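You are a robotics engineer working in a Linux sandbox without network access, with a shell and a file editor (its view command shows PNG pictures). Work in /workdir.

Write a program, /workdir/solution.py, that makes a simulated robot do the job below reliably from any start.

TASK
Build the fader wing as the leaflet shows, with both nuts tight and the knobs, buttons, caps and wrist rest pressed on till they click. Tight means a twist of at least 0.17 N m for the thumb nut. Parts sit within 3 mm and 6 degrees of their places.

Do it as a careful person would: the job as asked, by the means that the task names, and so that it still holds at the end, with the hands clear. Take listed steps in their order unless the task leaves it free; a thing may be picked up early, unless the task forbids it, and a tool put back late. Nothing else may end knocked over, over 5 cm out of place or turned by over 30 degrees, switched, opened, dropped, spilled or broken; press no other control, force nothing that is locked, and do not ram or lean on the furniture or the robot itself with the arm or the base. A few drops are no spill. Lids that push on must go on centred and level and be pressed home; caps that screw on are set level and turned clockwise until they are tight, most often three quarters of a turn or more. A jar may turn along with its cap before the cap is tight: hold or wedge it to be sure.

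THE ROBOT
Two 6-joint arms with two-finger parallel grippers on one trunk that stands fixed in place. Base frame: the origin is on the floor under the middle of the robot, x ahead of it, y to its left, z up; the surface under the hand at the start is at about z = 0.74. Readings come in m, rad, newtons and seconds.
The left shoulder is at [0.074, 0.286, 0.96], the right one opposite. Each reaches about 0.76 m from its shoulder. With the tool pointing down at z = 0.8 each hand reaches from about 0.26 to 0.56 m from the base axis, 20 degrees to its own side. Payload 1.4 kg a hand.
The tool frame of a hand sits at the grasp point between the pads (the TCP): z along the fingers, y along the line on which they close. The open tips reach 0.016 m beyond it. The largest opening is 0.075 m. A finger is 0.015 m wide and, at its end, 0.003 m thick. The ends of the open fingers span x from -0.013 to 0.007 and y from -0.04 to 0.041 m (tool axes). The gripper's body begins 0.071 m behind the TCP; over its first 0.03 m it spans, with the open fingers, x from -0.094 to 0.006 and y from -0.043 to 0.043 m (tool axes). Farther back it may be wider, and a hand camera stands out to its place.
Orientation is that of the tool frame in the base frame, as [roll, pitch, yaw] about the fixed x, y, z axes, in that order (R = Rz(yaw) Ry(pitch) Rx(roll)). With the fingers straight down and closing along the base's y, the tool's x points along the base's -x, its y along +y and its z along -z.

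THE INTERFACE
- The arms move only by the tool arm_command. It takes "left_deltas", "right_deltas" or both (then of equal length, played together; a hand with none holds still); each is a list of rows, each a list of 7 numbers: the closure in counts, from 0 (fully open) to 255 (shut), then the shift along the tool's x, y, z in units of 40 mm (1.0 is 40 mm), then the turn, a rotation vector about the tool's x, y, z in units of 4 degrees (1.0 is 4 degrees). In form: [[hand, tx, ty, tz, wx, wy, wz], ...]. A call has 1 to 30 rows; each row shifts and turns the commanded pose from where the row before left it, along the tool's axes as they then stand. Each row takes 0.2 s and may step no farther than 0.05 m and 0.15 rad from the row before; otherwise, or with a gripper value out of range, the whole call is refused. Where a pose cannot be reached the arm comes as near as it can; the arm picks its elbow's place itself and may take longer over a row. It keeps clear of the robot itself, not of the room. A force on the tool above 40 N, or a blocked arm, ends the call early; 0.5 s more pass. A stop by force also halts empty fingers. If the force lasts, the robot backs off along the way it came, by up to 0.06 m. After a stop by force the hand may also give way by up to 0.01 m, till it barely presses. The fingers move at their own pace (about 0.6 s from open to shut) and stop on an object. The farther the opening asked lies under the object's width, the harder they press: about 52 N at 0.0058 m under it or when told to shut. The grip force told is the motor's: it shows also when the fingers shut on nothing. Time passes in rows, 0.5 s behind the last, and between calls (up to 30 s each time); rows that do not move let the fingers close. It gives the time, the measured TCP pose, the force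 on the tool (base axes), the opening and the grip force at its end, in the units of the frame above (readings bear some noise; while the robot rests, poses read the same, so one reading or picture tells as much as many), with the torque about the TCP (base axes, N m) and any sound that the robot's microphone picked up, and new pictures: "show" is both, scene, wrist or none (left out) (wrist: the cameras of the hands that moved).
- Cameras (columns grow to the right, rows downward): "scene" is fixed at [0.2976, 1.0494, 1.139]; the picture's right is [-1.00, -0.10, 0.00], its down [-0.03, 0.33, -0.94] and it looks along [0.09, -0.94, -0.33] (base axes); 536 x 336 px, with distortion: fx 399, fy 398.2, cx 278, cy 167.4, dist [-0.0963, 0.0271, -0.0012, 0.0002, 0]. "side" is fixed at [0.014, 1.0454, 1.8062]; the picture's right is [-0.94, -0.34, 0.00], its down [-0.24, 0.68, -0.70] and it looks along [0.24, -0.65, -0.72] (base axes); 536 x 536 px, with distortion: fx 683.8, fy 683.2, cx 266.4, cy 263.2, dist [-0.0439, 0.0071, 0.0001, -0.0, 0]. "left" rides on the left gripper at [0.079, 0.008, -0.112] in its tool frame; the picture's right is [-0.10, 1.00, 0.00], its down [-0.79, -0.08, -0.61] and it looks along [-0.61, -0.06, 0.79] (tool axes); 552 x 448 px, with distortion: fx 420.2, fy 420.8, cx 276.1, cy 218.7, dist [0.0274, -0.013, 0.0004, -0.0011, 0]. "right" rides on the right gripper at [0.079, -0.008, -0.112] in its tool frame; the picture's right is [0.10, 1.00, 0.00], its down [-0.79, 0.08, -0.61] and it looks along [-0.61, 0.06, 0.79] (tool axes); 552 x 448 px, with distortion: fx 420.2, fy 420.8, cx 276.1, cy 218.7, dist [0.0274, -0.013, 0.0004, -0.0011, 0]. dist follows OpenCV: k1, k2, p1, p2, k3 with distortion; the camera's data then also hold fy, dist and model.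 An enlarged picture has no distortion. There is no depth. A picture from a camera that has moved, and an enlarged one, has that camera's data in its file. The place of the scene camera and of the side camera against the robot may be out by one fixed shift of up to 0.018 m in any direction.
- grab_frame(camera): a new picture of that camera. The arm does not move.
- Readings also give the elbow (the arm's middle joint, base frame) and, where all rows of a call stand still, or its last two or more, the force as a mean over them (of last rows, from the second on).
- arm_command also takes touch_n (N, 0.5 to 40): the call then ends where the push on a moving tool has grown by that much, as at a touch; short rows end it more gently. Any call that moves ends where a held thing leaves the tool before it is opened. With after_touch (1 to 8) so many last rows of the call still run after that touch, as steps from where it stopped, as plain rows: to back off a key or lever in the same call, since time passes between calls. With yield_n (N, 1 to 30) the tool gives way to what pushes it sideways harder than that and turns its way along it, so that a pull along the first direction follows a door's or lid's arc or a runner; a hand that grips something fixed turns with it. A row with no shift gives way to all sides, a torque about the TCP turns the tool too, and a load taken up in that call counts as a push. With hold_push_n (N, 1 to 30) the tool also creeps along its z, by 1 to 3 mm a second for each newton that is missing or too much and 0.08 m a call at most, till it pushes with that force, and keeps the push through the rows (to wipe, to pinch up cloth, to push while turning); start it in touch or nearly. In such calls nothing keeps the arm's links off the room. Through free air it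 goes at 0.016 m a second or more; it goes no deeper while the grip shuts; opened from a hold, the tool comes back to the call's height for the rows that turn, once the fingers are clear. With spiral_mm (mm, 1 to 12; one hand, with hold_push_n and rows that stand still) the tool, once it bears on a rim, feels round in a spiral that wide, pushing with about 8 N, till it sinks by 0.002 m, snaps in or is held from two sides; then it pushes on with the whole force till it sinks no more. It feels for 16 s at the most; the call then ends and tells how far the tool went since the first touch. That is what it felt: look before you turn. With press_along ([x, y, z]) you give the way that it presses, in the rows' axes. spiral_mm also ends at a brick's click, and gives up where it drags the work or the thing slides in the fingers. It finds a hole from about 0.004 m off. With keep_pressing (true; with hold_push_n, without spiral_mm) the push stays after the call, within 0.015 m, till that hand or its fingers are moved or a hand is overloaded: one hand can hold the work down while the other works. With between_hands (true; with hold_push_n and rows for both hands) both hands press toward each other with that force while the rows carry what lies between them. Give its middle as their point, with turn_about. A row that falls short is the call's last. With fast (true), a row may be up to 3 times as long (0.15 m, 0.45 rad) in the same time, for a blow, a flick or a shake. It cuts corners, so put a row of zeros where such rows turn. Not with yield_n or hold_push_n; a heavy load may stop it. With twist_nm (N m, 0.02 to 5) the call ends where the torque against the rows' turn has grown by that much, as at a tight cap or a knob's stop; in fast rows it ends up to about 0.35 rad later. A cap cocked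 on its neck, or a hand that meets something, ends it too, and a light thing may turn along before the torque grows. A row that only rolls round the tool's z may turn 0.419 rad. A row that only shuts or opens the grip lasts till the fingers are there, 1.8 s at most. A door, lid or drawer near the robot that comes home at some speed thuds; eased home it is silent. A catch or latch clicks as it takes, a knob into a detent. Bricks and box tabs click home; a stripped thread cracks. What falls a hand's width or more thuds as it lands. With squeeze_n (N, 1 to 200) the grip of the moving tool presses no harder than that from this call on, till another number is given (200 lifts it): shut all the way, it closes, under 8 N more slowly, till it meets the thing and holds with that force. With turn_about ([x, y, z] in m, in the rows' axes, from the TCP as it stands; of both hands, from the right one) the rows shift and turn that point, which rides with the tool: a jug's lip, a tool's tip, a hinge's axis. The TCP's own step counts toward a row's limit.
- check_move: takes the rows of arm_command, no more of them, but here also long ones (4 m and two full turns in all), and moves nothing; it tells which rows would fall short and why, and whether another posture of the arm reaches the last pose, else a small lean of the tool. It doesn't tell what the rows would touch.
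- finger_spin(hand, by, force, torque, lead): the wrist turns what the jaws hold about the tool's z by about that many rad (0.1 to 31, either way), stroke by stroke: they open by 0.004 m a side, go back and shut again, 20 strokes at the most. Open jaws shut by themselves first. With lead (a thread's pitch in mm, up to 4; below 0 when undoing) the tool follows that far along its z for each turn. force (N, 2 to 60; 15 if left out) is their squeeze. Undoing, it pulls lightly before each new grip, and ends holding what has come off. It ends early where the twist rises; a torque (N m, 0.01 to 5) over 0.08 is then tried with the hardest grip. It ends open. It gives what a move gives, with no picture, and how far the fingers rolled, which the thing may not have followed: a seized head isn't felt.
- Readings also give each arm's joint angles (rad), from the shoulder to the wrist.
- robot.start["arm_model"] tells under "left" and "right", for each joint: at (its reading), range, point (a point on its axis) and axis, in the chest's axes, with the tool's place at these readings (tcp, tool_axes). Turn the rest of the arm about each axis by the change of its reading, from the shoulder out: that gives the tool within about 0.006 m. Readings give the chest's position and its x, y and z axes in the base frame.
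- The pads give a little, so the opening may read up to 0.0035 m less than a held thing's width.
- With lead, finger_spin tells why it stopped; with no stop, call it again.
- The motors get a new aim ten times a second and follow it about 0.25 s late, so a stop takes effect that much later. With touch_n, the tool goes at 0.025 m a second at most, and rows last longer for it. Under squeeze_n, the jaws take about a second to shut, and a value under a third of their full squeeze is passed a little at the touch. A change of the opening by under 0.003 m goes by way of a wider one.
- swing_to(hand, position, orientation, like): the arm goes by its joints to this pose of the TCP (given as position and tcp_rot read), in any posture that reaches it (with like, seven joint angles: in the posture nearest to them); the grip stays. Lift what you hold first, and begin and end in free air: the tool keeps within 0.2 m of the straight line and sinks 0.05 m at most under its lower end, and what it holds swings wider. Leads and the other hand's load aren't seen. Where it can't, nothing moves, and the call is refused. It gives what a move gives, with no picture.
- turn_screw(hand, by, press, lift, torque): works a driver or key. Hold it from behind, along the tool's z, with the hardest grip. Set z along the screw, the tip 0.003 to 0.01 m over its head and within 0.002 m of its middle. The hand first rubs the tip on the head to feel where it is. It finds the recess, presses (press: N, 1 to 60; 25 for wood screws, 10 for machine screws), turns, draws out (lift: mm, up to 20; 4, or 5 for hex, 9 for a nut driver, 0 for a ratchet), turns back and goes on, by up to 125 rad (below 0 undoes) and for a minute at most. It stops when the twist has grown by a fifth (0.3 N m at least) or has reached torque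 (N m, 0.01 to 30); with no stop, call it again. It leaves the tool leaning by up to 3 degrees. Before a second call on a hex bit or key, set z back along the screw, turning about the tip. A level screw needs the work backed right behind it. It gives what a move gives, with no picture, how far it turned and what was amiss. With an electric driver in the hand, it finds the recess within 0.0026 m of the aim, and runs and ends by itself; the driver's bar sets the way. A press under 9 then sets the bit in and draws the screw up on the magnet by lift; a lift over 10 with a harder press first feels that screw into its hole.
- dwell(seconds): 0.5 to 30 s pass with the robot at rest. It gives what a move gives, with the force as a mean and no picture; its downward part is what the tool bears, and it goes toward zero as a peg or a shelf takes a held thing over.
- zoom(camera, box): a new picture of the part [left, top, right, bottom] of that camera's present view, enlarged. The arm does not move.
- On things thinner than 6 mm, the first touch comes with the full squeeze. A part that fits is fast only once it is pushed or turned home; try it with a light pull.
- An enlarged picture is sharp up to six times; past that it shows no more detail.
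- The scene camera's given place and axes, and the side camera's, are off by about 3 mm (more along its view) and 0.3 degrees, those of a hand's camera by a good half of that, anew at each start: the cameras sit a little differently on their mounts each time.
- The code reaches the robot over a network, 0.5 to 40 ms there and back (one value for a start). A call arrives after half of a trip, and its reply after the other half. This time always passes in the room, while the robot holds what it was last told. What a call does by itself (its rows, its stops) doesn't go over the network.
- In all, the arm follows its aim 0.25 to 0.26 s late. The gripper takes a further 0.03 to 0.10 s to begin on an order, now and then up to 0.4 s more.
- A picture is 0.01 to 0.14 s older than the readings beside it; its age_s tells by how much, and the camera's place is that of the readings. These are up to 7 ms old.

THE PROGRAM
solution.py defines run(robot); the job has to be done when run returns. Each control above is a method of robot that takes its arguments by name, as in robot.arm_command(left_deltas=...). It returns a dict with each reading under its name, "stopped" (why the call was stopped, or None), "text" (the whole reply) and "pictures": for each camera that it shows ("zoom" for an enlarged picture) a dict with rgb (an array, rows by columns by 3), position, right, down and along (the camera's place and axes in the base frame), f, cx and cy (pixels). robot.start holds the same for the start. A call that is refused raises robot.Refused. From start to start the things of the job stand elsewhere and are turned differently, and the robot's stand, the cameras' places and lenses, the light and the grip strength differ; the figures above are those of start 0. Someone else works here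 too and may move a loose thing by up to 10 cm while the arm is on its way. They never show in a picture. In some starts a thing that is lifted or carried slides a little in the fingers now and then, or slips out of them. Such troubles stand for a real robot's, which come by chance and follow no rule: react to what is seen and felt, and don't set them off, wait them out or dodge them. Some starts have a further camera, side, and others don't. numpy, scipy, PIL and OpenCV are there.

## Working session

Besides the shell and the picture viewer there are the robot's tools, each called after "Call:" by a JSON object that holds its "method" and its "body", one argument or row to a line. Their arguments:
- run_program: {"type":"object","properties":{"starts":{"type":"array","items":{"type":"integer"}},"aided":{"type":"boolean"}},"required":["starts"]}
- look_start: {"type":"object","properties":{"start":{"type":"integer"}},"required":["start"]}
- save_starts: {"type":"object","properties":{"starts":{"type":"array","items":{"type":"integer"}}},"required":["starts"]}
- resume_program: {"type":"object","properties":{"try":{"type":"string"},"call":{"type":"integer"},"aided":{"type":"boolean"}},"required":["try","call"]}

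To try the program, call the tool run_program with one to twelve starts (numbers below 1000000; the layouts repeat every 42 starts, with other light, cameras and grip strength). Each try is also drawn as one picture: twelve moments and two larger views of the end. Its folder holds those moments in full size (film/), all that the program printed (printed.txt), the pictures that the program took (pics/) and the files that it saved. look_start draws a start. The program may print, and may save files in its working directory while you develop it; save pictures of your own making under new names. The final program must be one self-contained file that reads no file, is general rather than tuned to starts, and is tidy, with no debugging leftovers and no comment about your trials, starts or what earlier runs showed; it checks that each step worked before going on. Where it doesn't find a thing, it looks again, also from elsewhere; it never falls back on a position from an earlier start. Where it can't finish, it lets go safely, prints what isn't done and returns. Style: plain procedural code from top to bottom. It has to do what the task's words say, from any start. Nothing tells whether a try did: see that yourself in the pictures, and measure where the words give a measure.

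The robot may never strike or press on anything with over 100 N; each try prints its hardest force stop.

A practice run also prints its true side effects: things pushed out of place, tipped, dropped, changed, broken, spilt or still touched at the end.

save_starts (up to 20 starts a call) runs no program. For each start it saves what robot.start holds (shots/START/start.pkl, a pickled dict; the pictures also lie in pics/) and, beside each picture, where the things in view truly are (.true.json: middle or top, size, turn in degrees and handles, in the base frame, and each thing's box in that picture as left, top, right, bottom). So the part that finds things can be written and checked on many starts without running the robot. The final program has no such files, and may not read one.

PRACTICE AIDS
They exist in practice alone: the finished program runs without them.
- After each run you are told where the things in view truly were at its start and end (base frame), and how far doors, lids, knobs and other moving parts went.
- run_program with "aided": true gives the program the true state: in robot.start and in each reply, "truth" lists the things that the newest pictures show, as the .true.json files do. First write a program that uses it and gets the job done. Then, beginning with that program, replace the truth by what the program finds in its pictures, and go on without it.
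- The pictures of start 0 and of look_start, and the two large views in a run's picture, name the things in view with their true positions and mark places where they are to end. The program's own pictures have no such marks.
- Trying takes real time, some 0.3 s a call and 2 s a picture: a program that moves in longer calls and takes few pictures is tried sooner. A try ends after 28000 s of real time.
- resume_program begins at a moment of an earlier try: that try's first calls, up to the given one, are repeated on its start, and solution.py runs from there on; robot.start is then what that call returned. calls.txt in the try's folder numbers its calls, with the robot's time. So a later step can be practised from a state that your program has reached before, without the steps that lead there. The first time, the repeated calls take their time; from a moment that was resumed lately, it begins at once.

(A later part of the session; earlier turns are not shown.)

```bash
cd /workdir && cat src/d_vision.py; cat dev/hooks.py
```

```text
# ---------------------------------------------------------------- fitting shapes to pictures

def project(view, points):
    seen = carry(inv(view["camera"]), points)
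    return seen[..., :2] / np.maximum(seen[..., 2:], 0.005) * view["f"] + view["centre"]


def rays(view, pixels):
    flat = (np.asarray(pixels, float) - view["centre"]) / view["f"]
    return unit(np.concatenate([flat, np.ones_like(flat[..., :1])], axis=-1) @ view["camera"][:3, :3].T)


def on_level(view, pixels, height):
    """Where the sight lines through these pixels meet a level plane."""
    ray, eye = rays(view, pixels), view["camera"][:3, 3]
    return eye + ray * (height - eye[2]) / np.minimum(ray[..., 2:], -0.05)


def silhouette(view, solids, frame):
    mask = np.zeros(view["rgb"].shape[:2], np.uint8)
    for solid in solids:
        cv2.fillConvexPoly(mask, cv2.convexHull(project(view, carry(frame, solid * MM)).astype(np.int32)), 1)
    return mask > 0


def in_view(view, points, border=4):
    pixels = project(view, points)
    inside = ((pixels > border) & (pixels < np.array(view["rgb"].shape[1::-1]) - border - 1)).all(1)
    columns, rows = (pixels * inside[:, None]).astype(int).T
    return inside & ~view["covered"][rows, columns]


def look(arm, point=None, span=None):
    """A picture from the arm's camera: its whole view, or enlarged to show span metres around a point."""
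    lens = arm["lens"]
    size = np.array(lens["rgb"].shape[1::-1])
    middle, half = size / 2, size / 2
    if point is not None:
        seen = carry(inv(tool_pose(arm) @ arm["mount"]), point)
        half = half * np.clip(lens["f"] * span / seen[2] / size[1], 1 / 6, 1)
        middle = np.clip(seen[:2] / seen[2] * lens["f"] + [lens["cx"], lens["cy"]], half, size - half)
    corners = np.clip(np.r_[middle - half, middle + half], 0, np.r_[size, size])
    picture = arm["robot"].zoom(camera=arm["side"], box=corners.tolist())["pictures"]["zoom"]
    joints = solve_chain(shifted(camera_pose(picture) @ inv(arm["read_mount"]), -arm["foot"])) - lost_motion(arm)
    tool = true_pose(arm, joints)
    view = {"rgb": picture["rgb"], "f": picture["f"], "centre": np.array([picture["cx"], picture["cy"]]),
            "joints": joints, "tool": tool, "camera": tool @ arm["mount"]}
    view["covered"] = silhouette(view, finger_solids(arm["width"] / MM - 0.5), tool)
    keep_view(arm, view)  #dev
    return view


def hidden(shape, eye, points):
    """Which of these points the shape's own solids hide from the eye."""
    normals = shape["planes"][:, :3].T
    slope = unit(eye - points).astype(np.float32) @ normals
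    slope[np.abs(slope) < 1e-7] = 1e-7
    meet = -(points.astype(np.float32) @ normals + shape["planes"][:, 3] + 0.05 * MM) / slope
    enter = np.maximum.reduceat(np.where(slope < 0, meet, 0), shape["first_planes"], axis=1)
    leave = np.minimum.reduceat(np.where(slope > 0, meet, 9), shape["first_planes"], axis=1)
    return (np.maximum(enter, 0.4 * MM) < leave).any(1)


def outline(view, shape, frame, count=300, among=True):
    """Points on the edges that a shape shows in a view, and the edges' directions, in the shape's frame."""
    eye = carry(inv(frame), view["camera"][:3, 3])
    facing = ((eye - shape["ends"][:, :1]) * shape["sides"]).sum(2) > 0
    edges = np.flatnonzero(((facing[:, 0] != facing[:, 1]) | (facing[:, 0] & shape["sharp"])) & among)
    starts, ends = shape["ends"][edges].transpose(1, 0, 2)
    lengths = norm(unit(starts - eye) - unit(ends - eye), axis=1) * view["f"] + 1e-9
    along = np.cumsum(lengths)
    marks = np.arange(0.5, lengths.sum(), 3.0)
    edge = np.searchsorted(along, marks)
    ways = (starts - ends)[edge]
    points = ends[edge] + ways * ((along[edge] - marks) / lengths[edge])[:, None]
    chosen = np.flatnonzero(in_view(view, carry(frame, points)))
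    chosen = chosen[::len(chosen) // count + 1]
    chosen = chosen[~hidden(shape, eye, points[chosen])]
    view["dev_edge"] = (edges[edge][chosen], ((along[edge] - marks) / lengths[edge])[chosen])  #dev
    return points[chosen], unit(ways[chosen])


def vivid(image, blur):
    """A smoothed picture with stronger colours, so that shadows count for less."""
    fine, coarse = (cv2.GaussianBlur(image.astype(np.float32), (0, 0), sigma) for sigma in (blur, 1.6 * blur))
    return np.maximum(fine + 1.5 * (coarse - coarse.mean(2, keepdims=True)), 0)


def find_edges(view, points, ways, reach):
    """Looks across each expected edge: the way across, the pixels to the edge found and its weight."""
    if "smooth" not in view:
        view["smooth"] = vivid(view["rgb"], 0.7)
    pixels = project(view, points)
    along = unit(project(view, points + 0.1 * MM * ways) - pixels)
    across = along[:, ::-1] * [1, -1]
    steps = np.arange(-reach - 1.5, reach + 1.6, 0.5)
    spots = pixels[:, None] + steps[:, None] * across[:, None]
    profile = sum(cv2.remap(view["smooth"], (spots + aside * along[:, None]).astype(np.float32), None,
                            cv2.INTER_LINEAR, borderMode=cv2.BORDER_REPLICATE) for aside in (-1.5, 0, 1.5)) / 3
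    contrast = norm(profile[:, 4:] - profile[:, :-4], axis=2) / (profile.mean((1, 2)) + 25)[:, None]
    peaks = (contrast[:, 1:-1] >= contrast[:, 2:]) & (contrast[:, 1:-1] > np.maximum(contrast[:, :-2], 0.06))
    best = (peaks * np.sqrt(contrast[:, 1:-1]) * np.exp(-(steps[3:-3] / reach) ** 2)).argmax(1)
    rows = np.arange(len(best))
    before, top, after = (contrast[rows, best + k] for k in range(3))
    weights = peaks[rows, best] * np.minimum(top / 0.25, 1)
    gaps = steps[best + 3] + 0.25 * (before - after) / (before - 2 * top + after - 1e-9)
    return across, np.where(weights > 0, gaps, 0), weights


def pixel_rates(view, points, across):
    """How many pixels each point moves across its edge for a metre of shift."""
    seen = carry(inv(view["camera"]), points)
    rates = np.c_[across, -(across * seen[:, :2]).sum(1) / seen[:, 2]] * (view["f"] / seen[:, 2:])
    return rates @ view["camera"][:3, :3].T


def track(view, shape, guess, reach, slack=(0.02, 0.02, 0.02, 0.1, 0.1, 0.1), count=300):
    """Moves a shape until its edges lie on the picture's, from up to reach metres off.

    slack tells how far the guess may be out, along and about the base axes.
    Gives the pose and the share of the edges that were found there.
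    """
    frame = guess
    pixels = np.clip(reach * view["f"] / norm(guess[:3, 3] - view["camera"][:3, 3]), 3, 40)
    for stage, width in enumerate(np.r_[np.geomspace(pixels, 2.5, int(3 * np.log(pixels / 2.5)) + 2), 2.5]):
        if stage % 2 == 0:
            samples, ways = outline(view, shape, frame, count)
        if len(samples) < 12:
            return guess, 0.0
        points = carry(frame, samples)
        across, gaps, weights = find_edges(view, points, ways @ frame[:3, :3].T, width)
        rates = pixel_rates(view, points, across)
        rates = np.c_[rates, np.cross(points - frame[:3, 3], rates)]
        hold, drift, step = (width / np.array(slack)) ** 2, np.r_[difference(guess, frame)], np.zeros(6)
        for share in (1, 0.6, 0.35, 0.25):
            trust = weights / (1 + ((gaps - rates @ step) / (width * share)) ** 2) ** 2
            step = np.linalg.solve(rates.T * trust @ rates + np.diag(hold), rates.T @ (trust * gaps) - hold * drift)
        frame = shifted(turned(frame, step[3:], frame[:3, 3]), step[:3])
    return frame, np.mean((weights > 0) & (np.abs(gaps - rates @ step) < 1.2))


def edge_maps(image):
    """For eight directions, how strongly each pixel lies on an edge across that direction."""
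    level = np.log(vivid(image, 0.5) + 25)
    right, down = cv2.Sobel(level, -1, 1, 0) / 4, cv2.Sobel(level, -1, 0, 1) / 4
    slopes = [norm(right * np.cos(angle) + down * np.sin(angle), axis=2) for angle in np.arange(8) * np.pi / 8]
    return [cv2.GaussianBlur(np.clip((slopes[k] - slopes[k - 4]) / 0.3, -0.3, 1).astype(np.float32), (0, 0), 1)
            for k in range(8)]


def slide(view, shape, guesses, reach):
    """Slides each guess over the picture, as a turn of the camera would. Gives the matches, the best first."""
    density = view["f"] / norm(guesses[0][:3, 3] - view["camera"][:3, 3])
    scale = min(0.5, 1.3 / MM / density)
    radius = int(reach * density * scale) + 1
    small = cv2.resize(view["rgb"], None, fx=scale, fy=scale, interpolation=cv2.INTER_AREA)
    maps = [np.pad(layer, (radius, radius + 1)) for layer in edge_maps(small)]
    matches = []
    for guess in guesses:
        samples, ways = outline(view, shape, guess, 600 if len(shape["marks"]) > 2 else 100)
        pixels = project(view, carry(guess, samples))
        along = project(view, carry(guess, samples + 0.1 * MM * ways)) - pixels
        layers = np.round(np.arctan2(-along[:, 0], along[:, 1]) / np.pi * 8).astype(int) % 8
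        votes = np.zeros((2 * radius + 1,) * 2, np.float32)
        for (column, row), layer in zip((pixels * scale).astype(int), layers):
            votes += maps[layer][row:row + len(votes), column:column + len(votes)]
        down, right = (np.array(np.unravel_index(votes.argmax(), votes.shape)) - radius) / scale / view["f"]
        matches.append((votes.max() / (len(samples) + 20),
                        turned(guess, view["camera"][:3, :3] @ [-down, right, 0], view["camera"][:3, 3])))
    return [frame for _, frame in sorted(matches, key=lambda match: -match[0])]


import pickle as _pk, time as _tm, os as _os
np.set_printoptions(precision=1,suppress=True,linewidth=220)
DEV=dict(n=0,t=0,truth=None,tag='',f=None)
def note(*a,level=1):
    s=' '.join('%.3f'%x if isinstance(x,float) else str(x) for x in a)
    with open('log.txt','a') as f: print(('' if level==1 else '    .. ')+'[%d]'%DEV['n'],s,file=f)
def keep(kind,**d):
    with open('log.pkl','ab') as f: _pk.dump(dict(kind=kind,n=DEV['n'],tag=DEV['tag'],**d),f)
def keep_view(arm,view):
    view['n']=DEV['n']; view['width']=arm['width']; view['side']=arm['side']
    keep('view',view={k:v for k,v in view.items() if k not in('rgb','covered')},truth=DEV['truth'])
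class Recorder:
    def __init__(s,r): s.r=r; s.start=r.start; s.Refused=r.Refused; DEV['truth']=r.start.get('truth')
    def __getattr__(s,name):
        def call(**k):
            r=getattr(s.r,name)(**k); DEV['n']+=1
            if r.get('truth') is not None: DEV['truth']=r['truth']
            if name not in('zoom','grab_frame'):
                keep('call',name=name,args={a:b for a,b in k.items() if 'deltas' not in a},r={a:b for a,b in r.items() if a not in('pictures','truth')})
                odd={a:b for a,b in r.items() if not a.startswith(('left_','right_','chest','time_s','text','pictures','truth','left joints','right joints','stops so','stopped in')) and b}
                if odd: note('!!',name,str(odd)[:330])
            return r
        return call
def things(name): return [t for t in DEV['truth'] if name in t['name']]
```

```bash
cd /workdir && sed -n 75,330p src/f_find.py
```

```text
def strike_off(world, part):
    world["parts"] = [other for other in world["parts"] if other is not part]


def still_needed(world, kind):
    return sum(name == kind for name, _ in SEATS[len(world["fitted"]):])


def sought(world, kind):
    """Whether a part of this kind is missing from the list, or is on it with doubts."""
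    return sum(part["score"] > KINDS[kind]["sure"] for part in parts_of(world, kind)) < still_needed(world, kind)


# ---------------------------------------------------------------- finding the parts

def stand(world, view, shape, frame):
    """Slides a shape along the line of sight until it rests on what lies beneath it."""
    for _ in range(2):
        sight = middle_of(shape, frame) - view["camera"][:3, 3]
        frame = shifted(frame, -sight / min(sight[2], -0.02) * clearance(world["ground"], surface_points(shape, frame)))
    return frame


def mark_evidence(view, shape, frame):
    samples, ways = outline(view, shape, frame, among=shape["drawn"])
    if len(samples) < 6 or abs(unit(view["camera"][:3, 3] - middle_of(shape, frame)) @ frame[:3, 2]) < 0.3:
        return 0.0
    reach = max(2, 0.5 * MM * view["f"] / norm(frame[:3, 3] - view["camera"][:3, 3]))
    return np.mean(find_edges(view, carry(frame, samples), ways @ frame[:3, :3].T, reach)[2] > 0.4) - 0.4


def refit(world, view, kind, guess, reach):
    """Fits a part that rests on the bench, lying flat unless it clearly leans. Gives its pose and a score."""
    shape = KINDS[kind]["shape"]
    free = track(view, shape, guess, reach, (0.01, 0.01, 0.003, 0.3, 0.3, 0.3))[0]
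    free, score = track(view, shape, stand(world, view, shape, free), reach / 3, (0.005, 0.005, 0.001, 0.2, 0.2, 0.2))
    if KINDS[kind]["turns"] > 4:
        free = free @ pose(turn(Z * (heading(free[2]) - np.pi / 2)))
    axis = np.abs(free[2, :3]).argmax()
    lean = np.cross(free[:3, axis] * np.sign(free[2, axis]), Z)
    beneath = map_at(world["ground"], carry(free, shape["corners"])[:, None] + post(0, 0, 7, [0]) * MM)
    fits = [(free, score - (0.06 if np.ptp(beneath) > 0.003 else 0.2))]
    if norm(lean) < 0.3:
        flat = stand(world, view, shape, turned(free, unit(lean) * np.arcsin(norm(lean)), middle_of(shape, free)))
        fits.append(track(view, shape, flat, reach / 3, (0.005, 0.005, 0.001, 0.002, 0.002, 0.2)))
    frame, score = max(fits, key=lambda fit: fit[1])
    mask = silhouette(view, shape["solids"], frame)
    if kind in BOXES:
        flipped = turned(frame, frame[:3, 0] * np.pi, middle_of(shape, frame))
        if mark_evidence(view, shape, flipped) > mark_evidence(view, shape, frame) + 0.1:
            frame = flipped
        marked = max(mark_evidence(view, shape, frame), 0)
        score += 0.25 * marked * (kind == "cap") - 0.3 * max(0.8 - weakest_side(view, shape, frame), 0)
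        score -= 3 * max(printed_share(view, mask, frame) - 0.03 - 0.2 * marked, 0)
    return frame, (score + 0.05 * (frame[2, 2] > 0.99)) * coloured_as(view, kind, mask)


def weakest_side(view, shape, frame):
    """The least share of a box's outline that is found along any one of its sides."""
    samples, ways = outline(view, shape, frame, 1000, ~shape["drawn"])
    if len(samples) < 12:
        return 0.0
    found = find_edges(view, carry(frame, samples), ways @ frame[:3, :3].T, 2)[2] > 0
    sides = np.c_[samples < shape["corners"].min(0) + 2 * MM, samples > shape["corners"].max(0) - 2 * MM].T
    return min([1, *(found[side].mean() for side in sides if side.sum() > 7)])


def printed_share(view, mask, frame):
    """The share of the masked pixels that lie in thin dark strokes, as on a label."""
    size = int(2.5 * MM * view["f"] / norm(frame[:3, 3] - view["camera"][:3, 3])) + 2
    level = cv2.GaussianBlur(view["rgb"][..., 2], (0, 0), 1)
    strokes = cv2.morphologyEx(level, cv2.MORPH_BLACKHAT, np.ones((size, size))) > 0.15 * level + 15
    return np.sum(strokes & cv2.erode(np.uint8(mask), np.ones((size, size)))) / (mask.sum() + 1)


def hue_share(view, mask, hue):
    """The share of the masked pixels that have this hue."""
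    if "hsv" not in view:
        view["hsv"] = cv2.cvtColor(view["rgb"].astype(np.float32), cv2.COLOR_RGB2HSV)
    hues, strength, _ = view["hsv"][mask & ~view["covered"]].T
    return np.sum((np.abs((hues - hue + 180) % 360 - 180) < 24) & (strength > (0.45 if hue < 90 else 0.25))) / (len(hues) + 1)


def coloured_as(view, kind, mask):
    if KINDS[kind]["hue"] is not None:
        return hue_share(view, mask, KINDS[kind]["hue"]) > (-1 if kind == "fader" else 0.4)
    if kind == "wrist rest":
        return mask.any() and np.median(view["rgb"][mask]) < 0.6 * np.percentile(view["rgb"], 85)
    if kind == "cap" and np.sum(view["rgb"][mask] @ [1, 0, -1]) < 0:
        return False
    return max(hue_share(view, mask, hue) for hue in (2, 46, 127, 171, 222)) < 0.6


def landmark(kind):
    """The point by which a part is found: its middle, or a fader's motor."""
    return np.array([45.6, 0, 12]) * MM if kind == "fader" else middle_of(KINDS[kind]["shape"])


def recognise(world, view, kind, point, yaws=None):
    """Tries the ways in which a part may lie with its landmark at a point. Gives a pose and a score."""
    shape, turns, span = (KINDS[kind][key] for key in ("shape", "turns", "span"))
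    fits = []
    for lie in KINDS[kind]["lies"]:
        every = np.radians(np.arange(0, 360 / (turns if sum(lie) % 180 == 0 else 1), 4 if span > 0.1 else 15))
        rotations = [turn(Z * yaw) @ turn(np.radians([*lie, 0])) for yaw in (every if yaws is None else yaws)]
        guesses = [stand(world, view, shape, pose(rotation, point - rotation @ landmark(kind))) for rotation in rotations]
        fits += [refit(world, view, kind, facing_out(world, kind, guess), 0.0015 + span / 80)
                 for guess in slide(view, shape, guesses, 0.04 if span > 0.2 else 0.009)[:3]]
    return max(fits, key=lambda fit: fit[1])


def facing_out(world, kind, frame):
    """A box on its side is taken to point away from the board, as one that toppled off it does, till it shows otherwise."""
    place = carry(inv(world["bench"]), frame[:3, 3]) * [1, 1, 0]
    outward = world["bench"][:3, :3] @ (place - np.clip(place, [-0.13, -0.37, 0], [0.13, 0.37, 0]))
    if kind in BOXES and frame[2, 2] < 0.3 and frame[:3, 2] @ outward < 0:
        return turned(frame, frame[:3, 0] * np.pi, middle_of(KINDS[kind]["shape"], frame))
    return frame


def from_above(world, view):
    """A view redrawn as seen from above: the picture, its points and which of them show open bench."""
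    steps = np.arange(-250, 251) * MM
    points = on_level(view, view["centre"] - [0, 60], BOARD + 0.004) + np.stack(np.meshgrid(steps, steps, 0), -1)[:, :, 0]
    pixels = project(view, points).astype(np.float32)
    shown = cv2.remap(np.uint8(~view["covered"]), pixels, None, cv2.INTER_NEAREST)
    shown &= (map_at(world["ground"], points) < BOARD + 0.038) & (points[..., 0] > world["bench"][0, 3] - 0.215)
    return cv2.remap(view["rgb"], pixels, None, cv2.INTER_LINEAR), points, cv2.erode(shown, np.ones((5, 5)))


def closed_outlines(world, view, least):
    """The points that have edges all around them, as a small part has, the clearest first."""
    picture, points, shown = from_above(world, view)
    maps, total = edge_maps(picture), 0
    for k in range(16):
        ends = np.rint(16 + np.outer([5, 15], turn(Z * k * np.pi / 8)[:2, 0])).astype(int)
        total += np.log(np.clip(cv2.dilate(maps[k % 8] * shown, cv2.line(np.zeros((33, 33), np.uint8), *ends, 1)), 0.02, 0.4))
    score = cv2.GaussianBlur(np.exp(total / 16), (0, 0), 2) * shown
    peaks = (score == cv2.dilate(score, np.ones((15, 15)))) & (score > least)
    return points[peaks][np.argsort(-score[peaks])]


def bars(world, view):
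    """The middle and the heading of each long dark bar."""
    picture, points, shown = from_above(world, view)
    level = np.log(cv2.medianBlur(picture.max(2), 5) + np.float32(25))
    darker = cv2.morphologyEx(np.where(shown, level, level[shown > 0].max(initial=0)), cv2.MORPH_BLACKHAT, np.ones((45, 45)))
    found = []
    for least in (0.25, 0.5):
        mask = cv2.morphologyEx(np.uint8(darker > least) & shown, cv2.MORPH_OPEN, np.ones((11, 11)))
        for contour in cv2.findContours(mask, cv2.RETR_EXTERNAL, cv2.CHAIN_APPROX_SIMPLE)[0]:
            (column, row), sides, angle = cv2.minAreaRect(contour)
            if 90 < max(sides) < 240 and min(sides) < 48:
                found.append((points[int(row), int(column)], (angle + 90 * (sides[0] > sides[1])) * DEGREE))
    return found


def explained(world, view, thorough):
    """The pixels that show known things. A thorough search also looks on the chassis."""
    things = [(solids, frame) for solids, frame in fixed_things(world)
              if not thorough or np.ptp(solids[0][:, 0]) < 200] + loose_things(world)
    mask = sum((silhouette(view, *thing) for thing in things), np.zeros(view["covered"].shape, np.uint8))
    return cv2.dilate(mask, np.ones((7, 7))) > 0


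def disc(view, point, radius):
    return silhouette(view, [lathe([(radius, 0)], sides=12)], pose(position=point))


def enter_part(world, view, kind, frame, score):
    """Lists a part that fits well and is in full view. Gives the places that deserve another look."""
    shape = KINDS[kind]["shape"]
    frame = stand(world, view, shape, frame)
    middle = middle_of(shape, frame)
    shown = in_view(view, carry(frame, np.vstack([shape["solids"][0], *shape["marks"]]) * MM)).mean()
    note("  fit", kind, float(score), float(shown), middle * 1000, "tilt", int(np.degrees(np.arccos(np.clip(frame[2, 2], -1, 1)))), level=1 if score > 0.6 else 2)
    others = [middle_of(KINDS[part["kind"]]["shape"], part["pose"]) for part in world["parts"]]
    if score < 0.58 or middle[0] < world["bench"][0, 3] - 0.21 or any(norm(other - middle) < 0.011 for other in others):
        return []
    if shown < (0.5 if norm(project(view, middle) - view["centre"] + [0, 70]) < 50 else 0.85):
        return [middle] * bool(score > KINDS[kind]["sure"] - 0.1)
    world["parts"].append({"kind": kind, "pose": frame, "score": score})
    keep("part", name=kind, pose=frame, view=view["n"], score=score)  #dev
    if len(parts_of(world, kind)) > still_needed(world, kind):
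        strike_off(world, min(parts_of(world, kind), key=lambda part: part["score"]))
    return []


def examine(world, arm, view, kinds, thorough):
    """Lists the missing parts of these kinds that a view shows. Gives the places that deserve another look."""
    def wanted(kind):
        return kind in kinds and sought(world, kind)

    def new(point):
        return not explained(world, view, thorough)[disc(view, point, 2)].any()

    doubts = []
    if wanted("plate"):
        beside = {**view, "covered": view["covered"] | explained(world, view, thorough)}
        found = search_view(beside, PLATE, np.arange(-180, 180, 5) if thorough else np.arange(-15, 16, 5))[0]
        doubts += enter_part(world, view, "plate", *refit(world, view, "plate", found, 0.003))
    for point, yaw in bars(world, view):
        if wanted("wrist rest") and new(point):
            found = recognise(world, view, "wrist rest", point, yaw + np.radians([-2, 0, 2, 178, 180, 182]))
            doubts += enter_part(world, view, "wrist rest", *found)
    points = closed_outlines(world, view, 0.12 if thorough else 0.18)
    for point in points:
        if wanted("fader") and hue_share(view, disc(view, point, 11), KINDS["fader"]["hue"]) > 0.02 and new(point):
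            found, score = recognise(world, view, "fader", point)
            if score > 0.55:
                close = look(arm, middle_of(FADER, found), 0.14)
                doubts += enter_part(world, close, "fader", *recognise(world, close, "fader", point))
    for point in points:
        middle = disc(view, point, 6)
        likely = [kind for kind in KINDS if wanted(kind) and KINDS[kind]["span"] < 0.1 and coloured_as(view, kind, middle)]
        if likely and new(point) and not view["covered"][middle].any():
            close = look(arm, point, 0.05)
            fits = [(kind, *recognise(world, close, kind, point)) for kind in likely]
            doubts += enter_part(world, close, *max(fits, key=lambda fit: fit[2]))
    return doubts


def survey(world, kinds, start, thorough):
    """Looks over the bench, outward from a starting point, until no part of these kinds is missing."""
    unseen = carry(world["bench"], block(range(-190, 280, 10), range(-600, 480, 10), [0]) * MM)
    unseen = unseen[map_at(world["ground"], unseen) < BOARD + (0.038 if thorough else 0.001)]
    doubts, visited = [], [Z]
    while (len(unseen) or doubts) and any(sought(world, kind) for kind in kinds):
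        if doubts:
            point = doubts.pop()
            if norm(visited - point, axis=1).min() < 0.02:
                continue
        else:
            point = unseen[norm(unseen - start, axis=1).argmin()]
            around = unseen[norm(unseen - point, axis=1) < (0.11 if thorough else 0.17)]
            point = around[norm(around - around.mean(0), axis=1).argmin()]
        visited.append(point)
        unseen = unseen[norm(unseen - point, axis=1) > 0.035]
        arm = take_arm(world, "left" if point[1] > 0 else "right")
        tool = overlook(arm, point, [0.26, 0.3, 0.22, 0.35] if thorough else [0.33, 0.29, 0.37, 0.25])
        if tool is not None:
            arm["closure"] = 0
            travel(arm, tool, BOARD + 0.13)
            view = look(arm)
            note("survey", arm["side"], point * 1000, len(unseen))
            doubts += examine(world, arm, view, kinds, thorough)
            seen = np.all([in_view(view, unseen + corner) for corner in post(0, 0, 13, [8]) * MM], axis=0)
            unseen = unseen[~seen | (unit(view["camera"][:3, 3] - unseen)[:, 2] < 0.7)]
```

```bash
cd /workdir && ls runs/021_start4 | head -20; grep -c "held thing left" runs/020_start*/log.txt; for k in 0 2 4 5 6 11; do grep -vE "line_up|nudge|renewed|board" runs/020_start$k/log.txt | grep -B1 "held thing left" | cut -c1-110; done; cat tools/sub.py; cat tools/seat.sh
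```

```text
calls.txt
film
film.png
log.pkl
log.txt
pics
printed.txt
solution.py
runs/020_start0/log.txt:0
runs/020_start11/log.txt:0
runs/020_start2/log.txt:1
runs/020_start4/log.txt:0
runs/020_start5/log.txt:0
runs/020_start6/log.txt:0
[365] aside 0.656 [331.3   3.9 749. ] tilt 0
[366] !! arm_command {'stopped': 'stopped in row 2 (right hand): the held thing left the tool; the commanded p
def sub(f,*pairs):
    f='/workdir/'+f; s=open(f).read()
    for a,b in zip(pairs[::2],pairs[1::2]):
        assert s.count(a)==1,(s.count(a),a); s=s.replace(a,b)
    open(f,'w').write(s)
def redef(f,name,text):
    import re
    f='/workdir/'+f; s=open(f).read()
    m=re.search(r'^def %s\(.*?(?=\n\n\n|\Z)'%name,s,re.S|re.M); assert m,name
    s=s[:m.start()]+(text.strip('\n')+(s[m.end():] or '\n') if text.strip() else s[m.end()+3:]); open(f,'w').write(s)
#!/bin/bash
# seat.sh RUN SEATNO [width] [all]
f=$(ls -d /workdir/runs/$1)/log.txt
awk -v s=$2 '/==== SEAT/{on=($4==s)} on' $f | { if [ -z "$4" ]; then grep -v '^    \.\.'; else cat; fi; } | sed -E 's/ +/ /g; s/\[ /[/g; s/([0-9]\.[0-9]{2})[0-9]/\1/g' | cut -c1-${3:-130}
```

```bash
cd /workdir && cat runs/020_start*/log.txt runs/021_start*/log.txt | grep -E "^\[[0-9]+\] locate" | sed -E 's/(red|yellow|green|blue) knob/knob/; s/wrist rest/rest/' | awk '{a[$3]=a[$3]" "substr($4,1,4)} END{for(k in a)print k, a[k]}' | cut -c1-420; echo; cat runs/020_start*/log.txt runs/021_start*/log.txt | grep -E "  inspect" | awk '{printf "%s ", substr($3,1,4)}' | cut -c1-700; echo; cat runs/020_start*/log.txt | grep -E "pressed" | awk '{$1="";print}' | grep snap | cut -c1-60 | head -50
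```

```text
cap  1.15 1.11 0.67 1.18 1.18 0.97 0.40 0.49 1.08 1.19 1.20 1.19 1.20 1.17 1.16 1.18 0.39 1.19 1.17 1.20 1.19 1.19 1.18 1.20 1.16 1.01 1.17
nut  0.91 0.84 0.90 0.89 0.88 0.90 0.84 0.94 0.87 0.95 0.91 0.89 0.91 0.86 0.91 0.91 0.87 0.89 0.87 0.78 0.92 0.55 0.58 0.58 0.62 0.87 0.91 0.58 0.60 0.58 0.94 0.58 0.60 0.61 0.59 0.90 0.94 0.56 0.57 0.69 0.88 0.83
rest  1.04 1.03 1.03 1.04 1.03 1.01
plate  1.00 1.00 0.99 1.02 0.99 1.01 0.99 1.02 1.00 0.96 0.93 1.00 0.97 0.54 0.65 1.00 0.98 0.29 1.01 1.00
fader  0.95 0.84 0.96 0.93 0.98 0.51 0.96 0.99 0.85 0.99 0.99 0.99 1.00 0.96 0.94 0.85 0.86 0.98 0.89 0.98 0.88 0.90 0.97 1.00 0.97 0.97 0.99 0.89 1.00 0.98 0.90 0.97 0.93 0.83 0.93 1.00 0.93 0.93 0.99 0.97 0.94 0.97 0.96 0.95 0.91 0.93 0.95 0.96 0.88 0.92 0.99 0.98 0.92 0.77 0.94 0.65 0.55 0.59 0.60 0.54 0.46 0.92 0.96 0.99
knob  0.86 0.78 0.00 0.84 0.60 0.88 0.84 0.89 0.77 0.91 0.87 0.95 0.91 0.88 0.92 0.91 0.00 0.91 0.80 0.84 0.83 0.87 0.89 0.99 0.81 0.23 0.97 0.97 0.89 0.89 0.83
button  1.01 1.04 0.96 1.05 1.05 1.05 0.52 0.36 0.97 1.05 1.05 1.01 0.98 0.94 1.05 1.00 1.04 0.70 1.03 0.89 1.05 0.00 1.05 0.95 1.05 0.99 1.03 1.01 1.01 1.00 1.05 1.05 1.05 1.05 1.05 1.05 1.05 0.99 1.05

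0.91 0.91 0.91 0.95 1.00 0.98 0.90 0.88 0.98 0.89 0.97 0.94 0.99 0.97 0.97 0.92 0.93 0.91 0.90 0.92 0.98 0.88 0.91 0.96 0.98 0.88 0.24 0.89 0.88 0.90 0.87 0.85 0.86 0.93 0.88 0.80 0.79 0.78 0.49 0.86 0.78 0.77 0.84 0.81 1.00 0.90 0.85 0.83 0.88 0.95 0.92 0.91 0.93 0.91 0.90 0.91 0.92 0.92 0.78 0.80 0.82 0.79 0.81 0.84 0.84 0.80 0.83 0.98 0.89 0.96 0.89 0.96 0.91 0.96 0.69 

 pressed 14 [-0.6 0.1 -1.3 0.9 2.3 0.2] snap
 pressed 14 [-0.8 1. -2.4 2. 2.7 3.6] snap
 pressed 14 [ 0.7 1.7 -1.9 13.6 -4.4 -1.9] snap
 pressed 14 [-1.5 0.5 -0.4 2.4 5. -0.9] snap
 pressed 14 [-2.2 1.1 -0.7 1.2 2.8 1.2] snap
 pressed 14 [-1.6 1.3 -2. 0. 12. 4. ] snap
 pressed top 5 [ 1.3 -1.2 -0.1 -8.9 1.7 5. ] snap
 pressed 14 [-0.1 -1.2 -2.6 -0.2 2. -2.8] snap
 pressed 14 [ 0.1 1. -1.9 -0.4 -0.1 3.6] snap
 pressed 14 [-0.4 0.8 -2.2 4.4 3.5 3. ] snap
 pressed 14 [-0.8 0.3 -2.4 2.4 4.4 1.4] snap
 pressed 8 [ 0.8 0.1 0.1 -1.3 -4.9 3.4] snap
 pressed 14 [-0. -0.5 -2.4 -7.3 2.5 -0.3] snap
 pressed 14 [-1.2 2.6 -4.8 18.7 2.1 -1. ] snap
 pressed 14 [-1.3 1.7 -3.6 -0.5 5.1 6.8] snap
 pressed 14 [-1.8 1.2 -3.3 5. -1.6 -0.5] snap
 pressed 14 [-1.4 0.5 -3.3 0.8 -3.6 3. ] snap
 pressed 14 [-1.9 0.2 -2.3 -0.9 6.5 3. ] snap
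 pressed 14 [-2. 1.3 -3.7 9.4 1.6 -0.6] snap
 pressed 8 [-2.1 1.2 -3. 16.6 -2.5 -0.6] snap
```

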